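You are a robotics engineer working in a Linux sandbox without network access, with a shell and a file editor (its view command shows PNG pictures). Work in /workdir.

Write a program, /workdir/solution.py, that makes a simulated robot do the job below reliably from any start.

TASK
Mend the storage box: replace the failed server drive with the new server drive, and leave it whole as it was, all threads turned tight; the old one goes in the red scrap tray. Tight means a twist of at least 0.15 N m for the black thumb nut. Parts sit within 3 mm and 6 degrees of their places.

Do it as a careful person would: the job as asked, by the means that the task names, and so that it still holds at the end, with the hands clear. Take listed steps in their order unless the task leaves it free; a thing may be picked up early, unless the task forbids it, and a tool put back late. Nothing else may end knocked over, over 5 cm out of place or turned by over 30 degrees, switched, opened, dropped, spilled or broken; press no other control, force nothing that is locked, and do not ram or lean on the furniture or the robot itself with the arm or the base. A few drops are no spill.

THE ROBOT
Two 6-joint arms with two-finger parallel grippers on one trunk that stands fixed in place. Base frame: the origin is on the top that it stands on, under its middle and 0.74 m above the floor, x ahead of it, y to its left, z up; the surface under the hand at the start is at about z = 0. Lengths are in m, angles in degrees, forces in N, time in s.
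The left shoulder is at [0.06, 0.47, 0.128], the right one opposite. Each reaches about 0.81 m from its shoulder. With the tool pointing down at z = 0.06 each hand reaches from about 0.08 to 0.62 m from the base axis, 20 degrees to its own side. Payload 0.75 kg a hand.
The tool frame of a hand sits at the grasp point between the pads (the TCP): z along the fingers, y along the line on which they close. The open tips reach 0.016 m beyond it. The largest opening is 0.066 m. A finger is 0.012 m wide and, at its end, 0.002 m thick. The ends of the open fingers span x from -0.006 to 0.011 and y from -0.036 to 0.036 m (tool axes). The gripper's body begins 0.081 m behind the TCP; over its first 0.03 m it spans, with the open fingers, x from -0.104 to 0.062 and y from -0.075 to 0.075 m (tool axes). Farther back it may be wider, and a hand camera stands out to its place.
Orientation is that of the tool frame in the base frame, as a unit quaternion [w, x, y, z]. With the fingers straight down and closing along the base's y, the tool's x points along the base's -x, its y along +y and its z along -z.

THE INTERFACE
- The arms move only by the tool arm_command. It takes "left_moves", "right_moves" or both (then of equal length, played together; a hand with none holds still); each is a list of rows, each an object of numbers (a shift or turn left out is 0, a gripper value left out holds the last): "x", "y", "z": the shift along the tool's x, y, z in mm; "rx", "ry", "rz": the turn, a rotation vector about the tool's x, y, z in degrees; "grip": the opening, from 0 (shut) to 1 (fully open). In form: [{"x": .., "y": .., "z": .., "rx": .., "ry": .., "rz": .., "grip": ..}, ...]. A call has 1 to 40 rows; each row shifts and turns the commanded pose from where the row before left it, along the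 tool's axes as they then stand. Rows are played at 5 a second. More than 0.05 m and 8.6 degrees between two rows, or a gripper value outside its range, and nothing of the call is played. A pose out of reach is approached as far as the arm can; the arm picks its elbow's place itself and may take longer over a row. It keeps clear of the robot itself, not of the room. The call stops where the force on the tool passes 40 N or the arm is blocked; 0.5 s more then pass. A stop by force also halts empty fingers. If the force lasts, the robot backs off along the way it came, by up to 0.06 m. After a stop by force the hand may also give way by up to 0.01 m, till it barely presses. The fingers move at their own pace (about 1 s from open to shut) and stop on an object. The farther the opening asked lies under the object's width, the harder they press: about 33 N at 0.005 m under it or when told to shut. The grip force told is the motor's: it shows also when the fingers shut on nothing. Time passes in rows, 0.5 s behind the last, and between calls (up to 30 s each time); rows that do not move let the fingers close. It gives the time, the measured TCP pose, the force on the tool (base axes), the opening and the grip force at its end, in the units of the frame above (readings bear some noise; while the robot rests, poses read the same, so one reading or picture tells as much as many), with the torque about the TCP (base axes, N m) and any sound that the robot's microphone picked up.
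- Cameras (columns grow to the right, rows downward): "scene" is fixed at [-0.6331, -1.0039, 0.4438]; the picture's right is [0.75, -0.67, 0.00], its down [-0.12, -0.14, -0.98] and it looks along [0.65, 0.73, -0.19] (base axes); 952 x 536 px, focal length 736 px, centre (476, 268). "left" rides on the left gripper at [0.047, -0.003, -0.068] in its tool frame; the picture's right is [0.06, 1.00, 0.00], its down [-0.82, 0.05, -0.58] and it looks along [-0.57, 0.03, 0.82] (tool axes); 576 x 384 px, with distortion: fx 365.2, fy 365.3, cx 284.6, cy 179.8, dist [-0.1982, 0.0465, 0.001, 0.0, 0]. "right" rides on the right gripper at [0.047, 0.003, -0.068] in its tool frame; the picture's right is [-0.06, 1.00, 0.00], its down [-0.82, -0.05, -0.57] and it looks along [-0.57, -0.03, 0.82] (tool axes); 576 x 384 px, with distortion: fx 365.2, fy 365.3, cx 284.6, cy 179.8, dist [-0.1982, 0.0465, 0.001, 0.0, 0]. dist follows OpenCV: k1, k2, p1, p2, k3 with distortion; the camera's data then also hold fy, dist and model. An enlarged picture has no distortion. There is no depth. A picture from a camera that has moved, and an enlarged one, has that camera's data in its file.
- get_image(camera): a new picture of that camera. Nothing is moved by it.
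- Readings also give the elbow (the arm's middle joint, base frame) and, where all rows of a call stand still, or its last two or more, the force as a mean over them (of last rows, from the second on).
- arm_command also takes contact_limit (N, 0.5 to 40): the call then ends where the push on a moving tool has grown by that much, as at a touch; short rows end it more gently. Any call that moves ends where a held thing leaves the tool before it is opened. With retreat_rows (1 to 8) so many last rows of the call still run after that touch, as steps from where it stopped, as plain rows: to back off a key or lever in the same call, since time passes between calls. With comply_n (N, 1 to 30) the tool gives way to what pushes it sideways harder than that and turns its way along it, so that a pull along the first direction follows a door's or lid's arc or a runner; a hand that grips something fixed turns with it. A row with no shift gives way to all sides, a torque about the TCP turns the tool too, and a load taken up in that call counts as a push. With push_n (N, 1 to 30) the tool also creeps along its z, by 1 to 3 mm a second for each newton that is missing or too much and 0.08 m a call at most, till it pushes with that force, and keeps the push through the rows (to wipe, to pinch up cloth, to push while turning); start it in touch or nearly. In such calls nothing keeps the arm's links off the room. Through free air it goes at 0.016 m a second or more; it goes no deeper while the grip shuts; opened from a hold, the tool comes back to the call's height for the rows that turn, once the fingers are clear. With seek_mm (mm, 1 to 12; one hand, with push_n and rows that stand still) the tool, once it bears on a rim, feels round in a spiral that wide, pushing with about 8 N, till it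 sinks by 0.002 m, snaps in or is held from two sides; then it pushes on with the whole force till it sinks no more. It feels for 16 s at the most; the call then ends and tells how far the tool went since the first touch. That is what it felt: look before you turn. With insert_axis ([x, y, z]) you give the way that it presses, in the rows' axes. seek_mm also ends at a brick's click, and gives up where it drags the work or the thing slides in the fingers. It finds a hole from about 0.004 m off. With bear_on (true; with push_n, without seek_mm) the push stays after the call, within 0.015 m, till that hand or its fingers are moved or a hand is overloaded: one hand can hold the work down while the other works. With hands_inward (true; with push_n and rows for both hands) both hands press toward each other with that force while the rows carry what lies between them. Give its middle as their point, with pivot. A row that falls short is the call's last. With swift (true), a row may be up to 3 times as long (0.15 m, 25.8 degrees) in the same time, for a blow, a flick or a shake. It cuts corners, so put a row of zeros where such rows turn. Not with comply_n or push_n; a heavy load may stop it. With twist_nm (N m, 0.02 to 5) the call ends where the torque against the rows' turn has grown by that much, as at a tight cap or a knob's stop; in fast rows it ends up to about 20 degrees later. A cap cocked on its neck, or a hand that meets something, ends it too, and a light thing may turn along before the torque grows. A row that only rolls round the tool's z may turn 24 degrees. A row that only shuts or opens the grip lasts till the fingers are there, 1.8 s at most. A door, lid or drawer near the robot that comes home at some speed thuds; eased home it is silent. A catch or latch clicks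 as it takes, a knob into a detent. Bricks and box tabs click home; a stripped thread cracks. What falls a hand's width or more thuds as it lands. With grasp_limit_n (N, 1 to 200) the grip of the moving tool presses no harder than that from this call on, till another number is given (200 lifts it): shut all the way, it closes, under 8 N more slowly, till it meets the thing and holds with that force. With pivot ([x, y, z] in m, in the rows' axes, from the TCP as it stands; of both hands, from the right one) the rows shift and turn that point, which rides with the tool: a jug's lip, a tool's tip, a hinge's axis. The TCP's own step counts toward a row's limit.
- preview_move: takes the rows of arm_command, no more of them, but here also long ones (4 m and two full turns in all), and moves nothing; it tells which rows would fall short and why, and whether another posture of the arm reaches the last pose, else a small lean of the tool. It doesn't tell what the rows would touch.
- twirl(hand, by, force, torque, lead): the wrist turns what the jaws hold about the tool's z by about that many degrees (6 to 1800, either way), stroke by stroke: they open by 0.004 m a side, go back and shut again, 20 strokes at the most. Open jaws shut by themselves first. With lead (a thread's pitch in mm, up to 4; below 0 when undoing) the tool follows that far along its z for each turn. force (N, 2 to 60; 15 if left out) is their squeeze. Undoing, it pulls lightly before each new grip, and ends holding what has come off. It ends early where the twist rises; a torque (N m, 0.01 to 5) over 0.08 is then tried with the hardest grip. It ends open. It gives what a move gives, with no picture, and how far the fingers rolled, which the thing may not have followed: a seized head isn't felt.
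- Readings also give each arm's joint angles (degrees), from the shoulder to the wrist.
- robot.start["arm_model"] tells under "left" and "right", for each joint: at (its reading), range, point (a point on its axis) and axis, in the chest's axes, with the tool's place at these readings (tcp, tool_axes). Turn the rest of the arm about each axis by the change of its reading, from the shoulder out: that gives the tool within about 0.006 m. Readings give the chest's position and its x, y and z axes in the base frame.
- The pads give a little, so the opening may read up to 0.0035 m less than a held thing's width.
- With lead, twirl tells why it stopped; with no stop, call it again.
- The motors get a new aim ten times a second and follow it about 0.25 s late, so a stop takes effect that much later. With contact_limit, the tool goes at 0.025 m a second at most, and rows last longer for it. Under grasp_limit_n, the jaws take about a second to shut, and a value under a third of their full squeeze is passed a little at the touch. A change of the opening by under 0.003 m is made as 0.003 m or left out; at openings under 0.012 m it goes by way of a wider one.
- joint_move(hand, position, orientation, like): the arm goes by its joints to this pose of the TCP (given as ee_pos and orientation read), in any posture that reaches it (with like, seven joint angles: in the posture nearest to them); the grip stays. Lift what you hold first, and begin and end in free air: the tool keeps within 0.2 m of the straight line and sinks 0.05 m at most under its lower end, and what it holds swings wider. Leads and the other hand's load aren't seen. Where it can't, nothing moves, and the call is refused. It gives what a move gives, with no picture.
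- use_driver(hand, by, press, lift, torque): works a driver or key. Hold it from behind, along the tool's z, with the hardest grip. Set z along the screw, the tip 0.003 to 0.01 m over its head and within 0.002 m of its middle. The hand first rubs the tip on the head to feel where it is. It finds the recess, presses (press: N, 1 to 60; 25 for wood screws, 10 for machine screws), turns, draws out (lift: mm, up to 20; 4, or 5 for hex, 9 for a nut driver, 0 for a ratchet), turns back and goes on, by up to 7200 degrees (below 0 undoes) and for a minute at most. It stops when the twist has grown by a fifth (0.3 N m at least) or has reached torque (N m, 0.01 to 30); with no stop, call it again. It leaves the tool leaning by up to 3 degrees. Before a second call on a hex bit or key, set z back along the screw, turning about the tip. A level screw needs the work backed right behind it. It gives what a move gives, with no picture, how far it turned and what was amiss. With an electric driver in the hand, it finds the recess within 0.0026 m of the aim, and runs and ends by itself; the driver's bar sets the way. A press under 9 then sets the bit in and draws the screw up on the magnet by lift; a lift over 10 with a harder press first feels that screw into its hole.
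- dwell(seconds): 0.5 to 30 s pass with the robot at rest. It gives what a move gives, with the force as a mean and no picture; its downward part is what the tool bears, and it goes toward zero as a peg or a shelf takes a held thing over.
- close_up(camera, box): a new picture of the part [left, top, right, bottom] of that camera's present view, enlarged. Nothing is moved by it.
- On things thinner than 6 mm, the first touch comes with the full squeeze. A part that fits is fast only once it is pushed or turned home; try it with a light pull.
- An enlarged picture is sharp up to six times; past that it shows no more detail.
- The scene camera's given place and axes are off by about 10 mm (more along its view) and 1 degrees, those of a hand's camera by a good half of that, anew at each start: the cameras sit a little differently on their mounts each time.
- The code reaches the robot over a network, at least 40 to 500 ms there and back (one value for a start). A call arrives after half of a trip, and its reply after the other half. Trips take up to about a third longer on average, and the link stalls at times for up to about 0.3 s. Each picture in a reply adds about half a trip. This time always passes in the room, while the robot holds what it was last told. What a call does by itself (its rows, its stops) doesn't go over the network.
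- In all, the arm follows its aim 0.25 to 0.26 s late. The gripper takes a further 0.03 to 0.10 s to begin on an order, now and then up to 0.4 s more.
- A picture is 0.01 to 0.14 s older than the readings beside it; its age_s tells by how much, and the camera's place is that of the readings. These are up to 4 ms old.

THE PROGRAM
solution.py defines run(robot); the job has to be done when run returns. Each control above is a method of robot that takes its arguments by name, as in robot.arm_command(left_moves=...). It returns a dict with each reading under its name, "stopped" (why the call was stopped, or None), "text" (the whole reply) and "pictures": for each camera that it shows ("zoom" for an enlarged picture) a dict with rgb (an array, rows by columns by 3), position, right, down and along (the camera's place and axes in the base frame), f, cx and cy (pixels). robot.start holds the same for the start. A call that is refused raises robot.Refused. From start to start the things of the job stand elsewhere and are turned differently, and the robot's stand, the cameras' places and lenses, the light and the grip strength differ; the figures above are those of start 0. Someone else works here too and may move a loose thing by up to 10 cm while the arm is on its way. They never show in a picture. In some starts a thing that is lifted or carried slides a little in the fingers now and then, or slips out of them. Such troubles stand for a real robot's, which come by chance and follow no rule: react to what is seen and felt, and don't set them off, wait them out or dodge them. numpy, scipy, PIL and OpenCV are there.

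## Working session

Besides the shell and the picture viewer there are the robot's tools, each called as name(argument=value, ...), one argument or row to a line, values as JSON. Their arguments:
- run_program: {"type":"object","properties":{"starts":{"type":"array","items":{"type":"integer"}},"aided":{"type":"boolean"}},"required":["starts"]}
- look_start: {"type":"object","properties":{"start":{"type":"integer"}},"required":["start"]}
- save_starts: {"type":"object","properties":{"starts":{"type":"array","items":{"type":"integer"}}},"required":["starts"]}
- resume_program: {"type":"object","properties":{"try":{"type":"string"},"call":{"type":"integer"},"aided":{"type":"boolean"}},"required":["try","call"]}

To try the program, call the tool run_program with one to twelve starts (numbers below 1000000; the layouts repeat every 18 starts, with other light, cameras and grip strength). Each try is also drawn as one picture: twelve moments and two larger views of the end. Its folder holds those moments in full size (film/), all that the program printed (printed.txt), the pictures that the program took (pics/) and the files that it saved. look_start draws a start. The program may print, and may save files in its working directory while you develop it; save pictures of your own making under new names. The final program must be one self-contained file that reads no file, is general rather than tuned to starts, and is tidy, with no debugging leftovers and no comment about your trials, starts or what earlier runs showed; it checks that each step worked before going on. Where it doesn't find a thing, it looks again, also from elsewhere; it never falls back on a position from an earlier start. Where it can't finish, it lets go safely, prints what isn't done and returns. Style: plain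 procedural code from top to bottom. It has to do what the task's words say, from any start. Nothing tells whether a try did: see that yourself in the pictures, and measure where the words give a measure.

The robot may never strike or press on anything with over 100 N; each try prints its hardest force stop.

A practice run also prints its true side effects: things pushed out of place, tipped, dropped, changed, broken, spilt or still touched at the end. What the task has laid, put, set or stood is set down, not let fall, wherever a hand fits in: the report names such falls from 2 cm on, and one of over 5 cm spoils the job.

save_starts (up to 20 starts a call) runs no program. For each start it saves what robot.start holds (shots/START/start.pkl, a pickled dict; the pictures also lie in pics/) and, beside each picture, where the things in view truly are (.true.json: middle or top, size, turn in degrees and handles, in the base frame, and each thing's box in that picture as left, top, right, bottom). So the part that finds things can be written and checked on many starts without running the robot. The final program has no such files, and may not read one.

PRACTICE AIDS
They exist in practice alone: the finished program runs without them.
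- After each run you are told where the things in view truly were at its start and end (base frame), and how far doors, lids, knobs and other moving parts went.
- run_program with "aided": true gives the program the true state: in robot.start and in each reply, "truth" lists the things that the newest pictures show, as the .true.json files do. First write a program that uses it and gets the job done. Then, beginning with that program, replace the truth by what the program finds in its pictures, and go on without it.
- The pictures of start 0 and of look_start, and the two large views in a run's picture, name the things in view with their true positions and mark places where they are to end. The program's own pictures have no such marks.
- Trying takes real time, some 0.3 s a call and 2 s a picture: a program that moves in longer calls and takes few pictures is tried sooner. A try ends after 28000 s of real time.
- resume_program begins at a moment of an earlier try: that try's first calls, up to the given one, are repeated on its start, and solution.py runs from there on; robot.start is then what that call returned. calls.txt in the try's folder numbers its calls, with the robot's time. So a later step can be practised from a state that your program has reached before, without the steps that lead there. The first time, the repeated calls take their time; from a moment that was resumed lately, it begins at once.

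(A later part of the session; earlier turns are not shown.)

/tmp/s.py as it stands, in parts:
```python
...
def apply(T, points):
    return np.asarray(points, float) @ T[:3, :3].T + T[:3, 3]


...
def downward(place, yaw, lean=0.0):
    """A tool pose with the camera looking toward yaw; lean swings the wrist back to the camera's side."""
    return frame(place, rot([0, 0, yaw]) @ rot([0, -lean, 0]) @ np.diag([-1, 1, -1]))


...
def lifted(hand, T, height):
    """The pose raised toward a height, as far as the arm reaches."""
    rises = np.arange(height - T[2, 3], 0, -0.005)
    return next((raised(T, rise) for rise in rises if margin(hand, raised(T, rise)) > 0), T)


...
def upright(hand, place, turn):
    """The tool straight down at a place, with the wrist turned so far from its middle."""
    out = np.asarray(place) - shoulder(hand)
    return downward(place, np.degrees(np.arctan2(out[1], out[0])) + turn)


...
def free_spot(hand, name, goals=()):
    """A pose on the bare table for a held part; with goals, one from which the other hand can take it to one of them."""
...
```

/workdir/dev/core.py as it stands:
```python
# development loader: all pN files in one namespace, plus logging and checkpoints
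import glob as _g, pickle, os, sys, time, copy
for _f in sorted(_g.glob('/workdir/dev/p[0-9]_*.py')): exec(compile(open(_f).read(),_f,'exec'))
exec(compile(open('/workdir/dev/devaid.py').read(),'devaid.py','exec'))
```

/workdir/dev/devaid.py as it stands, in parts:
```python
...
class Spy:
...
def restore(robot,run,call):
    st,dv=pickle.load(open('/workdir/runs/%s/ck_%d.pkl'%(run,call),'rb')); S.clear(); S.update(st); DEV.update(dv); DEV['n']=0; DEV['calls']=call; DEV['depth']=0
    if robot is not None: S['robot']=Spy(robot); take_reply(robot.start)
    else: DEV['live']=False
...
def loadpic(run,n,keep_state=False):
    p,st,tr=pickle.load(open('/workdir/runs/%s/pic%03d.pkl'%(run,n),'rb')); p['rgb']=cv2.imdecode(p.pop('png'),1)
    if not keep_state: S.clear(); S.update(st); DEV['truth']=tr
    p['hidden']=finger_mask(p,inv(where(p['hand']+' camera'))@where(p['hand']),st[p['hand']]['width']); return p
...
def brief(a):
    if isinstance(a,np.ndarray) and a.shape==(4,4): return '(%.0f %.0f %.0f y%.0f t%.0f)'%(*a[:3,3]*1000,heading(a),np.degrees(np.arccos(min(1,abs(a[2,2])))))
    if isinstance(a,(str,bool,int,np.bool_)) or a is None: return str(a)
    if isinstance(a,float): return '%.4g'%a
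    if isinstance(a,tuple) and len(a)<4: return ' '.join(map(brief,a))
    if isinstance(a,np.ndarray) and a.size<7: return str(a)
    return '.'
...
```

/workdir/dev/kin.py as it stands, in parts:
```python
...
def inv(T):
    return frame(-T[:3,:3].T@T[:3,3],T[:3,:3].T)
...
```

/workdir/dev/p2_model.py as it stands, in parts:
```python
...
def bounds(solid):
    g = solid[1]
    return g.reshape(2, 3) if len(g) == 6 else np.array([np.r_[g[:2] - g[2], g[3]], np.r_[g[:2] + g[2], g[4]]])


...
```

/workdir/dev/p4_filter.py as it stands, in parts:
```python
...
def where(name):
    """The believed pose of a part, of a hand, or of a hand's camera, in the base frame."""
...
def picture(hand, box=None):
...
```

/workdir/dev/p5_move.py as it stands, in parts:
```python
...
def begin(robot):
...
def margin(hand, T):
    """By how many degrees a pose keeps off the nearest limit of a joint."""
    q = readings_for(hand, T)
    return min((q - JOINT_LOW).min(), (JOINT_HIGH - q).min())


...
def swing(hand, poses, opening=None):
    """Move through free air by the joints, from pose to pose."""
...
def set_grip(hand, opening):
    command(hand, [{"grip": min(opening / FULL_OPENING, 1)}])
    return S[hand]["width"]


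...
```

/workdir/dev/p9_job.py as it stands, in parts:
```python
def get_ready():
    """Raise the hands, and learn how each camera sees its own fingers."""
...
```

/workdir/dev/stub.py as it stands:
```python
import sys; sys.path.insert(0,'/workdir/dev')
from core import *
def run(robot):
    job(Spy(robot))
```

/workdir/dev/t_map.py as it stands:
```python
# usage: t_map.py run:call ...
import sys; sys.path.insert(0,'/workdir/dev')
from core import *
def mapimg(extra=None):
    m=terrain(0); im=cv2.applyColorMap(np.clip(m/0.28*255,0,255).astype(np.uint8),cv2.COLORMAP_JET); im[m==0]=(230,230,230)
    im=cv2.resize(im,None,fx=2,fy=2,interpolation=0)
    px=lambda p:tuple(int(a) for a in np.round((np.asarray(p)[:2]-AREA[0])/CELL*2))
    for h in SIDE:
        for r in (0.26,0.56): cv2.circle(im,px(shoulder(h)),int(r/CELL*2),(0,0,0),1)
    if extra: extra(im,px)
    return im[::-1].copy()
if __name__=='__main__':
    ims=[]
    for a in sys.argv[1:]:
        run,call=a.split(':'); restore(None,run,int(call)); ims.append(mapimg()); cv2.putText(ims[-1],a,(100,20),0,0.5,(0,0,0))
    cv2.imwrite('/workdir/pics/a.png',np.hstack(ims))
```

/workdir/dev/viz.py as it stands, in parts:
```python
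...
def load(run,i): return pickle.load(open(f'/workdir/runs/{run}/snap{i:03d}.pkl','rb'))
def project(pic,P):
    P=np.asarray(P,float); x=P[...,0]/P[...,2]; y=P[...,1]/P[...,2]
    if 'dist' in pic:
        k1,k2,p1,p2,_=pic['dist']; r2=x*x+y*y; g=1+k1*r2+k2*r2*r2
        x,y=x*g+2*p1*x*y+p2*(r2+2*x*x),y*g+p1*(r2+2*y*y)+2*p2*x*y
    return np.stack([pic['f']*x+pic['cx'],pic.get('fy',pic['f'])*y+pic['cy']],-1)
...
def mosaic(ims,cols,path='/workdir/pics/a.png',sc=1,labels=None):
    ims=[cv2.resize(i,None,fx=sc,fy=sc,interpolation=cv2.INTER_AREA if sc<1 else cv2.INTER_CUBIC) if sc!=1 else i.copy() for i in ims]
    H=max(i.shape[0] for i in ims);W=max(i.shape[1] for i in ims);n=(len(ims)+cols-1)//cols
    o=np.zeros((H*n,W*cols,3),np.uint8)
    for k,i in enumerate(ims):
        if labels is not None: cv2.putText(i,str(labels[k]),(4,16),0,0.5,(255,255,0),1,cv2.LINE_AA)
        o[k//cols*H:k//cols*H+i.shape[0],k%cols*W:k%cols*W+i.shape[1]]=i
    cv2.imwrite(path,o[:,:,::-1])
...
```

```bash
cd /workdir; cat dev/layouts.py; python3 dev/layouts.py; python3 - <<'E'
import json
d=json.load(open('/workdir/shots/9/pics/000_scene.true.json')) if __import__('os').path.exists('/workdir/shots/9/pics/000_scene.true.json') else None
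print(json.dumps(d)[:2500])
E
ls runs | grep -c 027; ls runs/027_start0 | head -8; cat dev/t_spot.py | head -40
```

```text
import json,glob
from core import *
def layout(k):
    L={}
    for kk in (k,k+18,k+36,k+54):
        for f in glob.glob('/workdir/shots/%d/pics/*.true.json'%kk):
            d=json.load(open(f)); d=d if isinstance(d,list) else d.get('things',d)
            for t in d:
                if 'centre' in t: L.setdefault(t['name'],t)
    T={2:(.243,.145),11:(.193,.145),16:(.243,.145)}
    if k in T: L['red scrap tray']=dict(centre=[*T[k],0.018],yaw=-90,size=[.14,.17,.035])
    return L
if __name__=='__main__':
    for k in range(18):
        L=layout(k); print(k,{n[:14]:(t['centre'][:2],t['yaw']) for n,t in L.items() if 'nut' not in n and 'hood' not in n})
0 {'storage box ch': ([0.154, 0.017], -76.0), 'new server dri': ([0.158, -0.245], -90.0), 'red scrap tray': ([0.193, 0.245], -90.0), 'leaflet': ([0.457, -0.28], -93.0)}
1 {'storage box ch': ([0.199, -0.046], -81.0), 'new server dri': ([0.158, -0.245], -90.0), 'red scrap tray': ([0.193, 0.245], -90.0), 'leaflet': ([0.51, -0.297], -104.0)}
2 {'storage box ch': ([0.211, -0.114], -58.0), 'new server dri': ([0.208, -0.345], -90.0), 'leaflet': ([0.574, -0.297], -111.0), 'red scrap tray': ([0.243, 0.145], -90)}
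3 {'storage box ch': ([0.113, 0.199], -82.0), 'new server dri': ([0.258, -0.045], -90.0), 'red scrap tray': ([0.33, 0.337], -89.0), 'leaflet': ([0.461, -0.166], -75.0)}
4 {'storage box ch': ([0.222, -0.031], -152.0), 'new server dri': ([0.158, -0.245], -90.0), 'red scrap tray': ([0.193, 0.245], -90.0), 'leaflet': ([0.562, -0.26], -77.0)}
5 {'storage box ch': ([0.161, -0.027], -82.0), 'new server dri': ([0.258, -0.195], -90.0), 'red scrap tray': ([0.36, 0.135], -180.0), 'leaflet': ([0.494, -0.255], -76.0)}
6 {'storage box ch': ([0.146, -0.011], -74.0), 'new server dri': ([0.108, -0.245], -90.0), 'red scrap tray': ([0.143, 0.245], -90.0), 'leaflet': ([0.396, -0.327], -98.0)}
7 {'storage box ch': ([0.182, 0.002], -46.0), 'new server dri': ([0.258, -0.145], -90.0), 'red scrap tray': ([0.334, 0.23], -98.0), 'leaflet': ([0.519, -0.181], -71.0)}
8 {'storage box ch': ([0.248, -0.067], -63.0), 'new server dri': ([0.258, -0.245], -90.0), 'red scrap tray': ([0.293, 0.245], -90.0), 'leaflet': ([0.612, -0.269], -81.0)}
9 {'storage box ch': ([0.216, -0.059], -107.0), 'new server dri': ([0.158, -0.295], -90.0), 'leaflet': ([0.606, -0.254], -89.0), 'red scrap tray': ([0.193, 0.195], -90.0)}
10 {'storage box ch': ([0.186, -0.027], -88.0), 'new server dri': ([0.108, -0.295], -90.0), 'red scrap tray': ([0.143, 0.195], -90.0), 'leaflet': ([0.316, -0.486], -84.0)}
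11 {'storage box ch': ([0.153, -0.178], -48.0), 'new server dri': ([0.158, -0.345], -90.0), 'leaflet': ([0.544, -0.352], -104.0), 'red scrap tray': ([0.193, 0.145], -90)}
12 {'storage box ch': ([0.183, -0.048], -67.0), 'new server dri': ([0.258, -0.245], -90.0), 'red scrap tray': ([0.293, 0.245], -90.0), 'leaflet': ([0.509, -0.315], -98.0)}
13 {'storage box ch': ([0.279, -0.038], -116.0), 'new server dri': ([0.208, -0.195], -90.0), 'red scrap tray': ([0.265, 0.187], 82.0), 'leaflet': ([0.589, -0.172], -86.0)}
14 {'storage box ch': ([0.278, -0.048], -98.0), 'new server dri': ([0.158, -0.195], -90.0), 'red scrap tray': ([0.237, 0.192], 2.0), 'leaflet': ([0.548, -0.227], -106.0)}
15 {'storage box ch': ([0.224, -0.052], -116.0), 'new server dri': ([0.258, -0.245], -90.0), 'red scrap tray': ([0.293, 0.245], -90.0), 'leaflet': ([0.538, -0.4], -104.0)}
16 {'storage box ch': ([0.276, -0.109], -123.0), 'new server dri': ([0.208, -0.345], -90.0), 'leaflet': ([0.589, -0.359], -84.0), 'red scrap tray': ([0.243, 0.145], -90)}
17 {'storage box ch': ([0.193, -0.048], -111.0), 'new server dri': ([0.108, -0.245], -90.0), 'leaflet': ([0.453, -0.325], -99.0), 'red scrap tray': ([0.143, 0.245], -90.0)}
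{"time_s": 0.0, "things": [{"name": "storage box chassis", "centre": [0.216, -0.059, 0.079], "size": [0.22, 0.104, 0.157], "yaw": -107.0, "tilt": 0, "foot_top_z": [0.0, 0.157], "box": [415, 336, 542, 372]}, {"name": "storage box hood", "centre": [0.216, -0.059, 0.125], "size": [0.22, 0.104, 0.112], "yaw": -107.0, "tilt": 0, "foot_top_z": [0.068, 0.181], "box": [407, 259, 555, 359]}, {"name": "new server drive", "centre": [0.158, -0.295, 0.054], "size": [0.015, 0.07, 0.1], "yaw": -90.0, "tilt": 0, "foot_top_z": [0.004, 0.104], "box": [606, 309, 642, 366]}, {"name": "black thumb nut", "centre": [0.243, 0.027, 0.158], "size": [0.024, 0.024, 0.015], "yaw": -107.0, "tilt": 0, "foot_top_z": [0.151, 0.166], "box": [420, 275, 436, 292]}, {"name": "black thumb nut", "centre": [0.19, -0.145, 0.158], "size": [0.024, 0.024, 0.015], "yaw": -107.0, "tilt": 0, "foot_top_z": [0.151, 0.166], "box": [532, 293, 549, 311]}, {"name": "scrap tray", "top": [0.193, 0.195, 0.004], "size": [0.13, 0.16], "yaw": -90.0}, {"name": "leaflet", "centre": [0.606, -0.254, 0.133], "size": [0.42, 0.193, 0.265], "yaw": -89.0, "tilt": 0, "foot_top_z": [0.0, 0.265], "box": [451, 71, 646, 224]}, {"name": "red scrap tray", "centre": [0.193, 0.195, 0.018], "size": [0.14, 0.17, 0.035], "yaw": -90.0, "tilt": 0, "foot_top_z": [0.0, 0.035], "box": [292, 308, 387, 413]}]}
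9
import sys; sys.path.insert(0,'/workdir/dev')
from core import *
restore(None,'028_start0',84)
name='left nut'; hand='left'
hold=raised(downward(ORIGIN,0),GRIP[name]['height'])
maps=obstacles(name)
space = cv2.distanceTransform((terrain(0, [name]) == 0).astype(np.uint8), cv2.DIST_L2, 5) * CELL
print(space.max(), (S['heights']==0).mean(), S['heights'].min())
im=np.hstack([cv2.applyColorMap(np.clip(m/0.28*255,0,255).astype(np.uint8),cv2.COLORMAP_JET) for m in (S['heights'],maps[0],space)])
cv2.imwrite('/workdir/pics/a.png',cv2.resize(im,None,fx=2,fy=2,interpolation=0))
S['heights'][S['heights']<1e-4]=0
t=time.time(); print(brief(free_spot(hand,name,hold)),time.time()-t)ls: cannot access 'runs/027_start0': No such file or directory
```

```bash
cd /workdir; ls runs/037_start6/ | grep scene | head -30; cat > dev/t_grip.py <<'E'
import sys; sys.path.insert(0,'/workdir/dev')
from core import *
ims=[]
for run,f in [('037_start6',3),('037_start6',6),('037_start13',4),('037_start13',8),('037_start17',5),('037_start17',7)]:
    im=cv2.imread(sorted(__import__('glob').glob('/workdir/runs/%s/film/*'%run))[f]); ims.append(cv2.resize(im,(900,int(900*im.shape[0]/im.shape[1]))))
cv2.imwrite('/workdir/pics/a.png',np.vstack([np.hstack(ims[i:i+2]) for i in (0,2,4)]))
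E
python3 dev/t_grip.py
```

```text
scene0013_step.jpg
scene0077_step.jpg
scene0153_step.jpg
scene0232_step.jpg
scene0259_step.jpg
scene0285_step.jpg
scene0311_step.jpg
scene0318_step.jpg
scene0352_step.jpg
scene0388_step.jpg
scene0426_step.jpg
scene0465_step.jpg
scene0502_step.jpg
scene0603_trouble.jpg
scene0633_step.jpg
scene0723_step.jpg
scene0727_step.jpg
```

View /workdir/pics/a.png

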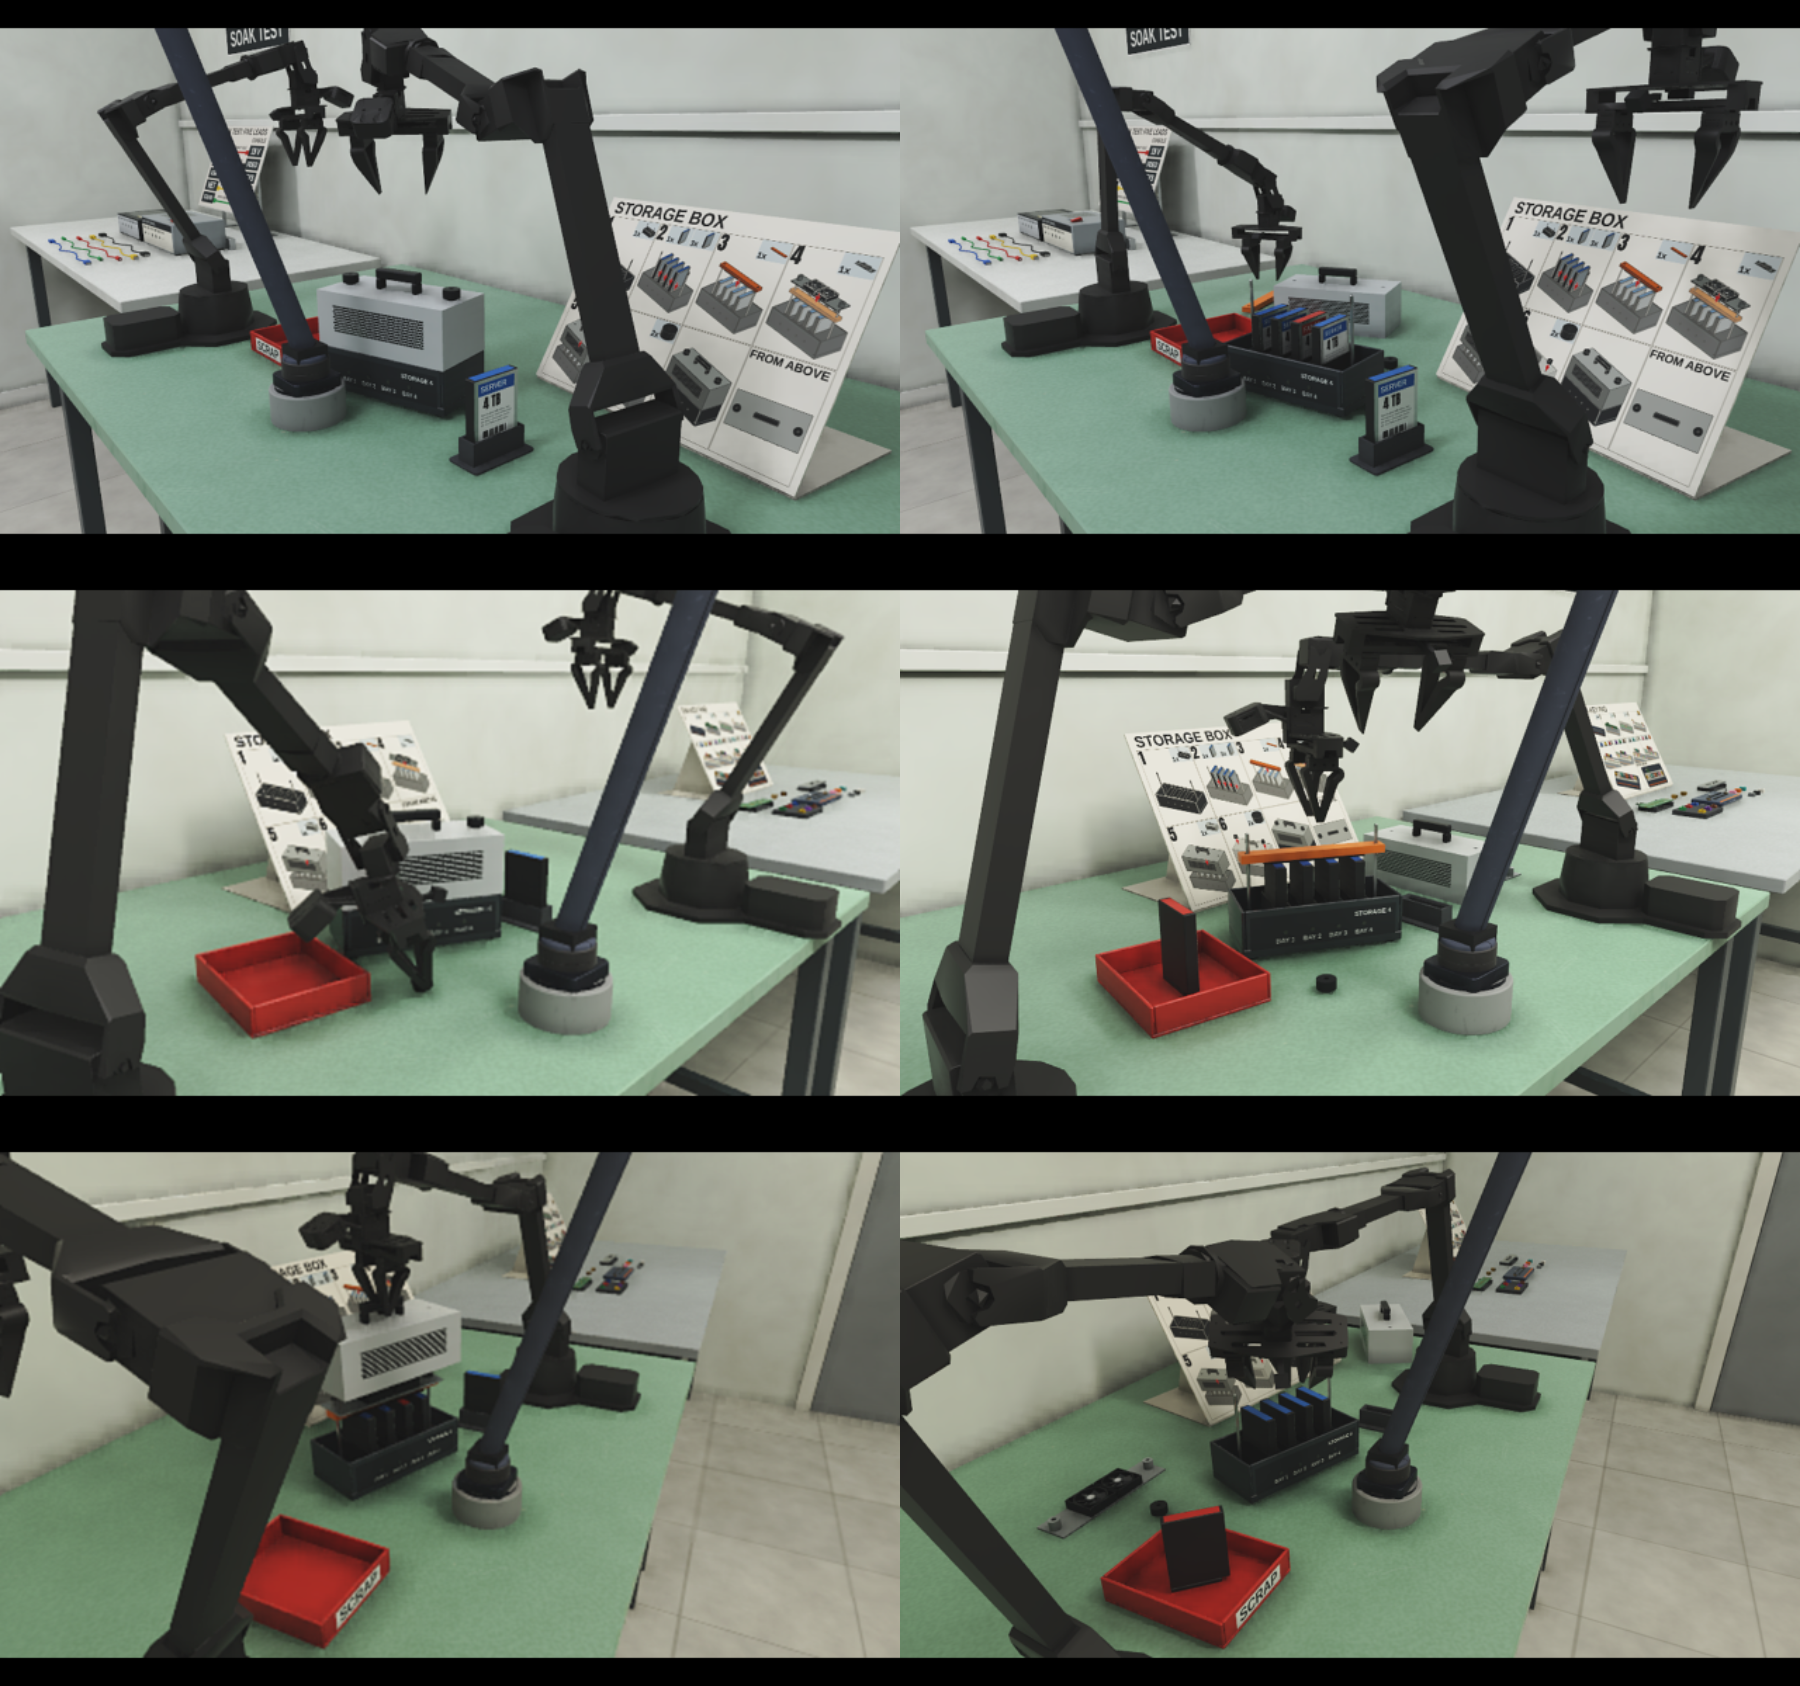

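```bash
cd /workdir
cat > solution.py <<'E'
import sys; sys.path.insert(0,'/workdir/dev')
from core import *
def run(robot):
    begin(Spy(robot)); get_ready()
    target=np.array([0.25,-0.1,0.38])
    T=downward(ORIGIN,-100,52); T[:3,3]=target-apply(T@S['left']['mount'],np.array([0,0,1])*0.3)
    print(margin('left',T),T[:3,3])
    swing('left',[T])
    for turn,op in ((-90,0.066),(-45,0.066),(0,0.066),(45,0.024),(90,0.024),(135,0.0),(179,0.0)):
        G=downward([0.25,-0.1,0.31],turn-10+45*0+90*0)
        G=upright('right',[0.25,-0.1,0.31],turn-45)
        swing('right',[G],op); set_grip('right',op)
        picture('left')
E
```

```text
(no output)
```

run_program(
  starts=[0],
  aided=true,
)

```text
start 0: the program ran to its end; ended at 58 s after 34 calls; force stops 0; side effects: none; picture: runs/038_start0/film.png
truly, at the start (base frame, m): storage box chassis middle [0.154, 0.017, 0.079], turned -76.0 degrees; storage box hood middle [0.154, 0.017, 0.125], turned -76.0 degrees; new server drive middle [0.158, -0.245, 0.054], turned -90.0 degrees; black thumb nut middle [0.132, 0.105, 0.158], turned -76.0 degrees; black thumb nut middle [0.176, -0.07, 0.158], turned -76.0 degrees; red scrap tray middle [0.193, 0.245, 0.018], turned -90.0 degrees; leaflet middle [0.457, -0.28, 0.133], turned -93.0 degrees
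truly, at the end (base frame, m): storage box chassis middle [0.154, 0.017, 0.079], turned -76.0 degrees; storage box hood middle [0.154, 0.017, 0.125], turned -76.0 degrees; new server drive middle [0.158, -0.245, 0.054], turned -90.0 degrees; black thumb nut middle [0.132, 0.105, 0.158], turned -76.0 degrees; black thumb nut middle [0.176, -0.07, 0.158], turned -76.0 degrees; scrap tray top [0.193, 0.245, 0.004], turned -90.0 degrees; leaflet middle [0.457, -0.28, 0.133], turned -93.0 degrees; red scrap tray middle [0.193, 0.245, 0.018], turned -90.0 degrees
43.610422803071316 [0.3 0.1 0.4]
```

```bash
cd /workdir; cat > dev/t_grip.py <<'E'
import sys; sys.path.insert(0,'/workdir/dev')
from core import *
from viz import mosaic
def new(opening):
    y = 500 * opening
    fingers = [box(-x, x, -y - wide, y + wide, z0, z1, "dark") for x, wide, z0, z1 in ((20, 33, -81, -20), (14, 21, -20, 0), (11, 9, 0, 16))]
    return [box(-35,35,-75,75,-115,-78,'dark'),box(-104,-30,-28,28,-165,-81,'dark'),box(25,68,-22,22,-100,-55,'dark'),box(-45,45,-40,40,-230,-115,'dark')]+fingers
ims=[]
for n in range(5,12):
    p=loadpic('038_start0',n); T=inv(where('left camera'))@where('right'); im=(255*(p['rgb']/255.)**0.55).astype(np.uint8)
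    for solid in new(S['right']['width']):
        g=bounds(solid); C=np.array(list(itertools.product(*g.T)))
        for a,b in itertools.combinations(C,2):
            if (np.abs(a-b)>1e-9).sum()==1:
                u=project(p,apply(T,np.linspace(a,b,10))); cv2.polylines(im,[np.round(u).astype(np.int32)],False,(255,0,0),1)
    ims.append(im)
mosaic(ims,3,sc=1.1)
E
python3 dev/t_grip.py
```

```text
(no output)
```

View /workdir/pics/a.png

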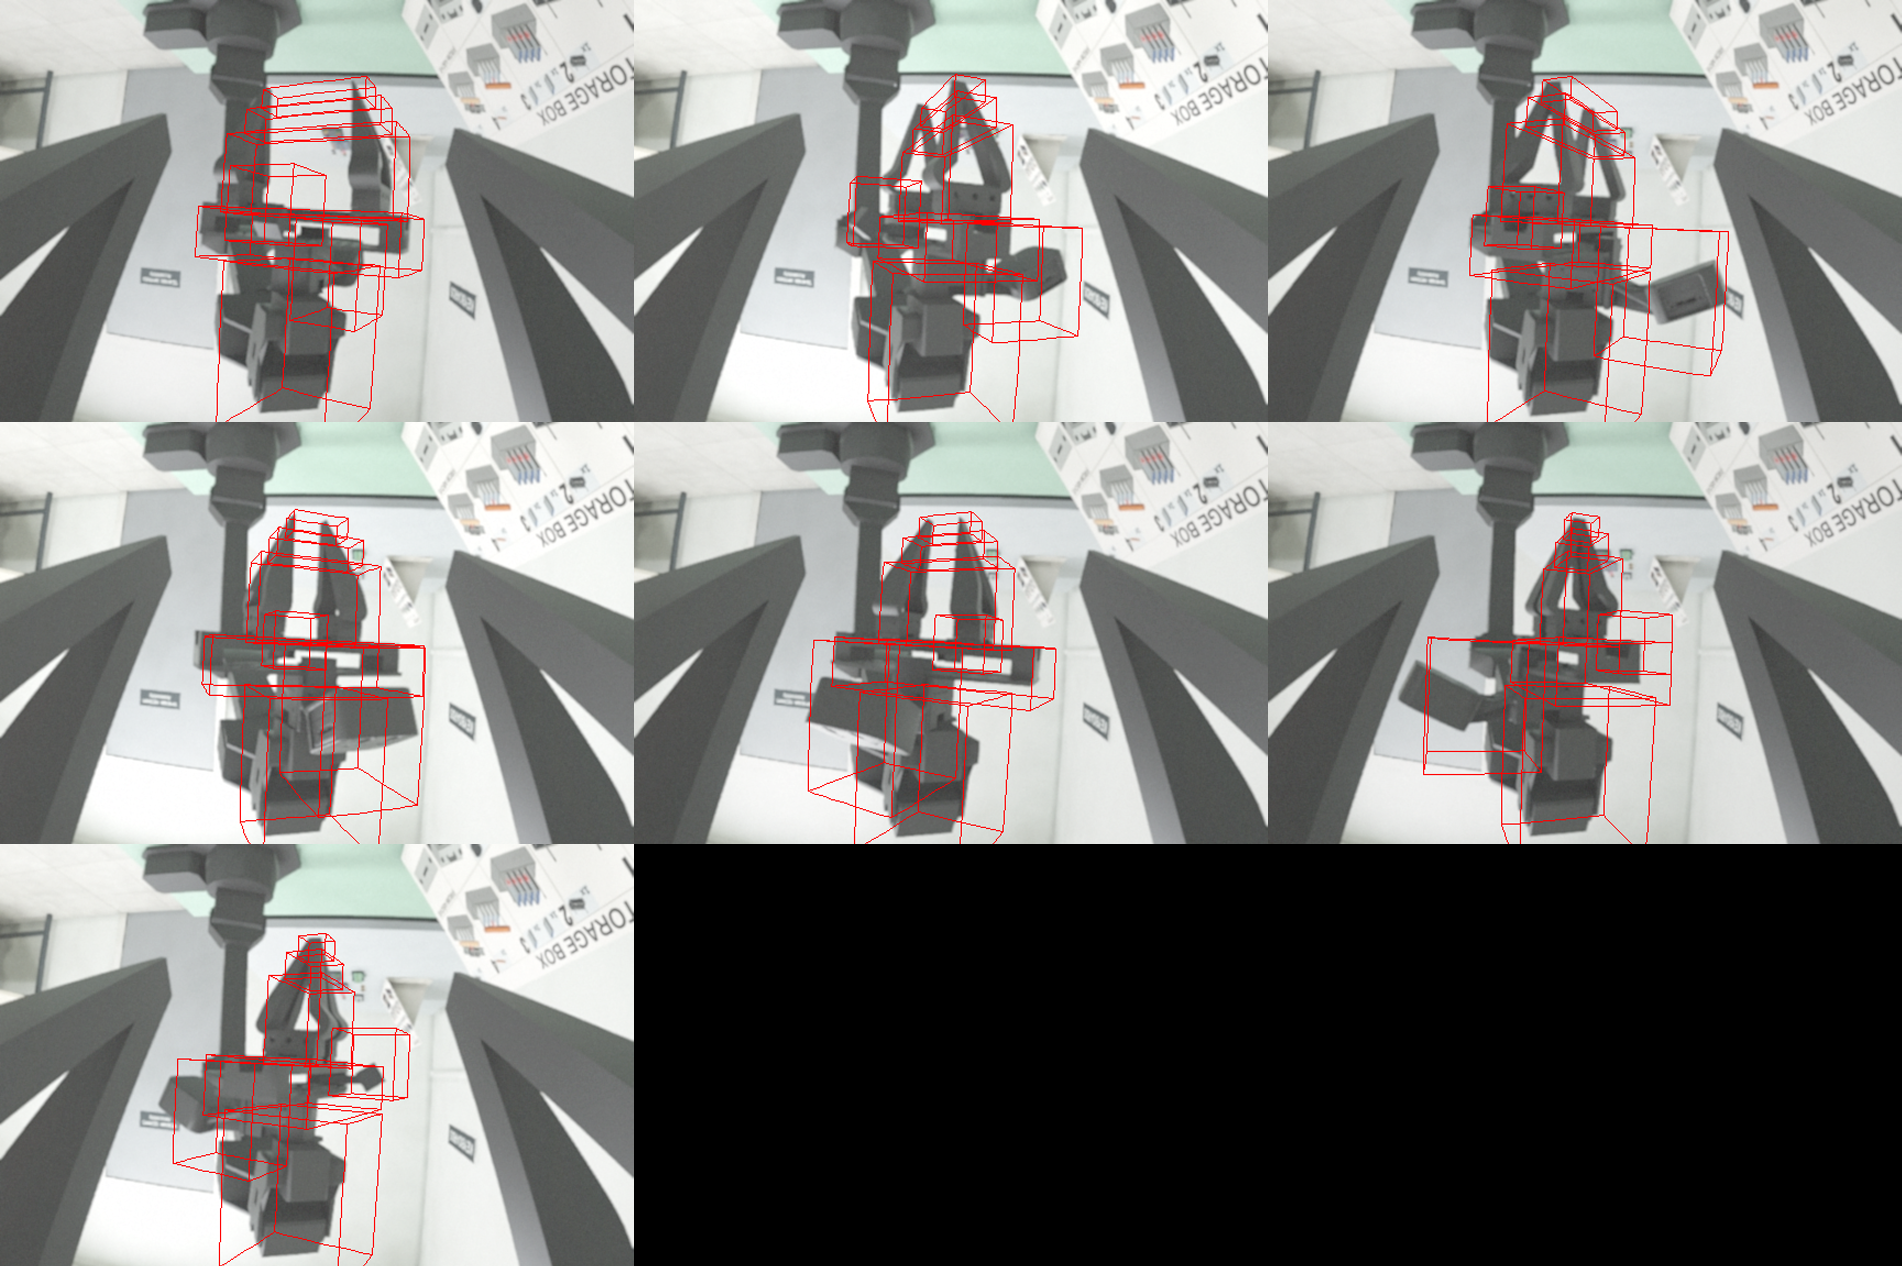

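```bash
cd /workdir; cp dev/stub.py solution.py
grep -n "TROUBLE" runs/037_start14/trace.txt | head -3; n=$(grep -n "TROUBLE" runs/037_start14/trace.txt | head -1 | cut -d: -f1); sed -n "$((n-14)),$((n+3))p" runs/037_start14/trace.txt | cut -c1-170; ls runs/037_start14/ck_* | xargs -n1 basename | tr '\n' ' '; ls -d runs/03[367]_start*; for r in runs/033_start[01457]; do ls $r/ck_* | xargs -n1 basename | sort -t_ -k2 -n | head -3 | tr '\n' ' '; echo; done
```

```text
452: TROUBLE the left arm has no free way
    = travel left (92 -129 146 y59 t20) -> None [ -0.3  -0.1 -12.3] F[  1.7 -12.    0.9] w24.4 #373
    pic 78 l old drive 0.94 n231 [ 0.2  1.3 -0.4  0.   0.   0.6] 
    = line left (91 -130 118 y60 t20) -> None [0.3 0.4 0.9] F[ 1.7 -7.   1.3] w24.4 #375
    = settle left . -> 0.4367 [ 0.3  0.4  0.9  0.2  0.1 -0.3] #375
    pic 79 l old drive 0.87 n264 [-0.2 -1.5 -0.6  0.  -0.   0.2] 
    = line left (92 -129 96 y60 t20) -> None [0.2 1.1 4.1] F[-0.1  1.6 -1. ] w24.4 #377
    = settle left . -> 0.985 [ 0.4 -0.2 -0.5 -0.7 -0.1  0.3] #381
    pic 80 l old drive 0.93 n295 [ 0.1 -0.6 -0.3  0.1 -0.   0. ] 
   = close_on left old drive -> None F[ 0.2  3.8 -0.6] w14.6 #383
   = line left (92 -127 110 y60 t20) -> None [-0.2 -0.2 -2.4] F[ 1.7 -2.  -1.2] w14.6 #384
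   = line left (92 -127 135 y60 t20) -> None [-0.2  0.1 -2.8] F[-0.1 -3.9  0. ] w14.6 #385
    pic 81 l old drive 0.80 n176 [ 0.6 -0.   0.1  0.5  0.2  0.1] 
    pic 81 l old drive 0.77 n172 [0.6 0.  0.6 1.5 0.2 0.2] 
   = check_hold old drive . -> None off seat [  81.7 -174.9   20.7    0.5   -0.6 -112.5] #386
 TROUBLE the left arm has no free way
 TRUTH trouble chassis[ 0 -2  0] hood[ 0 -2  0] bar[ 0 -2  0] tray[-1 -2 -1] old drive[-1 -3  0] new drive[ 1 -3  0] left nut[ 2 -2  0] right nut[ 0 -3  0]
 > free_hands #387
 > free_hands #387
ck_13.pkl ck_164.pkl ck_246.pkl ck_273.pkl ck_302.pkl ck_333.pkl ck_337.pkl ck_387.pkl ck_77.pkl runs/033_start0
runs/033_start1
runs/033_start3
runs/033_start4
runs/033_start5
runs/033_start7
runs/036_start10
runs/036_start3
runs/036_start6
runs/036_start7
runs/036_start8
runs/036_start9
runs/037_start11
runs/037_start12
runs/037_start13
runs/037_start14
runs/037_start15
runs/037_start16
runs/037_start17
runs/037_start20
runs/037_start6
runs/037_start9
ck_13.pkl ck_78.pkl ck_158.pkl 
ck_13.pkl ck_78.pkl ck_171.pkl 
ck_13.pkl ck_79.pkl ck_171.pkl 
ck_13.pkl ck_78.pkl ck_159.pkl 
ck_13.pkl ck_78.pkl ck_161.pkl 
```

```bash
cd /workdir; tail -5 runs/037_start14/trace.txt | cut -c1-200; tail -3 runs/037_start14/calls.txt; cat runs/037_start14/printed.txt | tail; cat > dev/t_r14.py <<'E'
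import sys; sys.path.insert(0,'/workdir/dev')
from core import *
from t_map import mapimg
restore(None,'037_start14',387)
print(brief(where('left')),brief(where('right')),S['left']['q'])
t=time.time()
try: print(brief(free_spot('left','old drive')))
except Trouble as e: print(e)
print(time.time()-t)
for h in (0.2,0.25,0.3,0.35,0.4): print(h,brief(lifted('left',where('left'),h)))
cv2.imwrite('/workdir/pics/a.png',cv2.resize(mapimg(),None,fx=1.5,fy=1.5,interpolation=0))
E
timeout 500 python3 dev/t_r14.py
```

```text
 > free_hands #387
 > free_hands #387
 > free_hands #387
 > free_hands #387
 > free_hands #387
step 9 #386 Trouble: the left arm has no free way
Trouble: there is no free spot for the old drive
Trouble: there is no free spot for the old drive
Trouble: there is no free spot for the old drive
Trouble: there is no free spot for the old drive
Trouble: there is no free spot for the old drive
Trouble: there is no free spot for the old drive
Trouble: there is no free spot for the old drive
Not done: scrapping the failed drive, fitting the new drive, putting on the clamp bar, putting on the fan bridge, putting on the hood, tightening the left nut, tightening the right nut, drawing back the hands
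(91 -127 133 y60 t20) (260 -460 319 y-177 t1) [ 83.6  40.9  48.7  10.5  74.5 -40.2]
there is no free spot for the old drive
240.72488045692444
0.2 (91 -127 200 y60 t20)
0.25 (91 -127 200 y60 t20)
0.3 (91 -127 200 y60 t20)
0.35 (91 -127 200 y60 t20)
0.4 (91 -127 200 y60 t20)tail: cannot open 'runs/037_start14/calls.txt' for reading: No such file or directory
```

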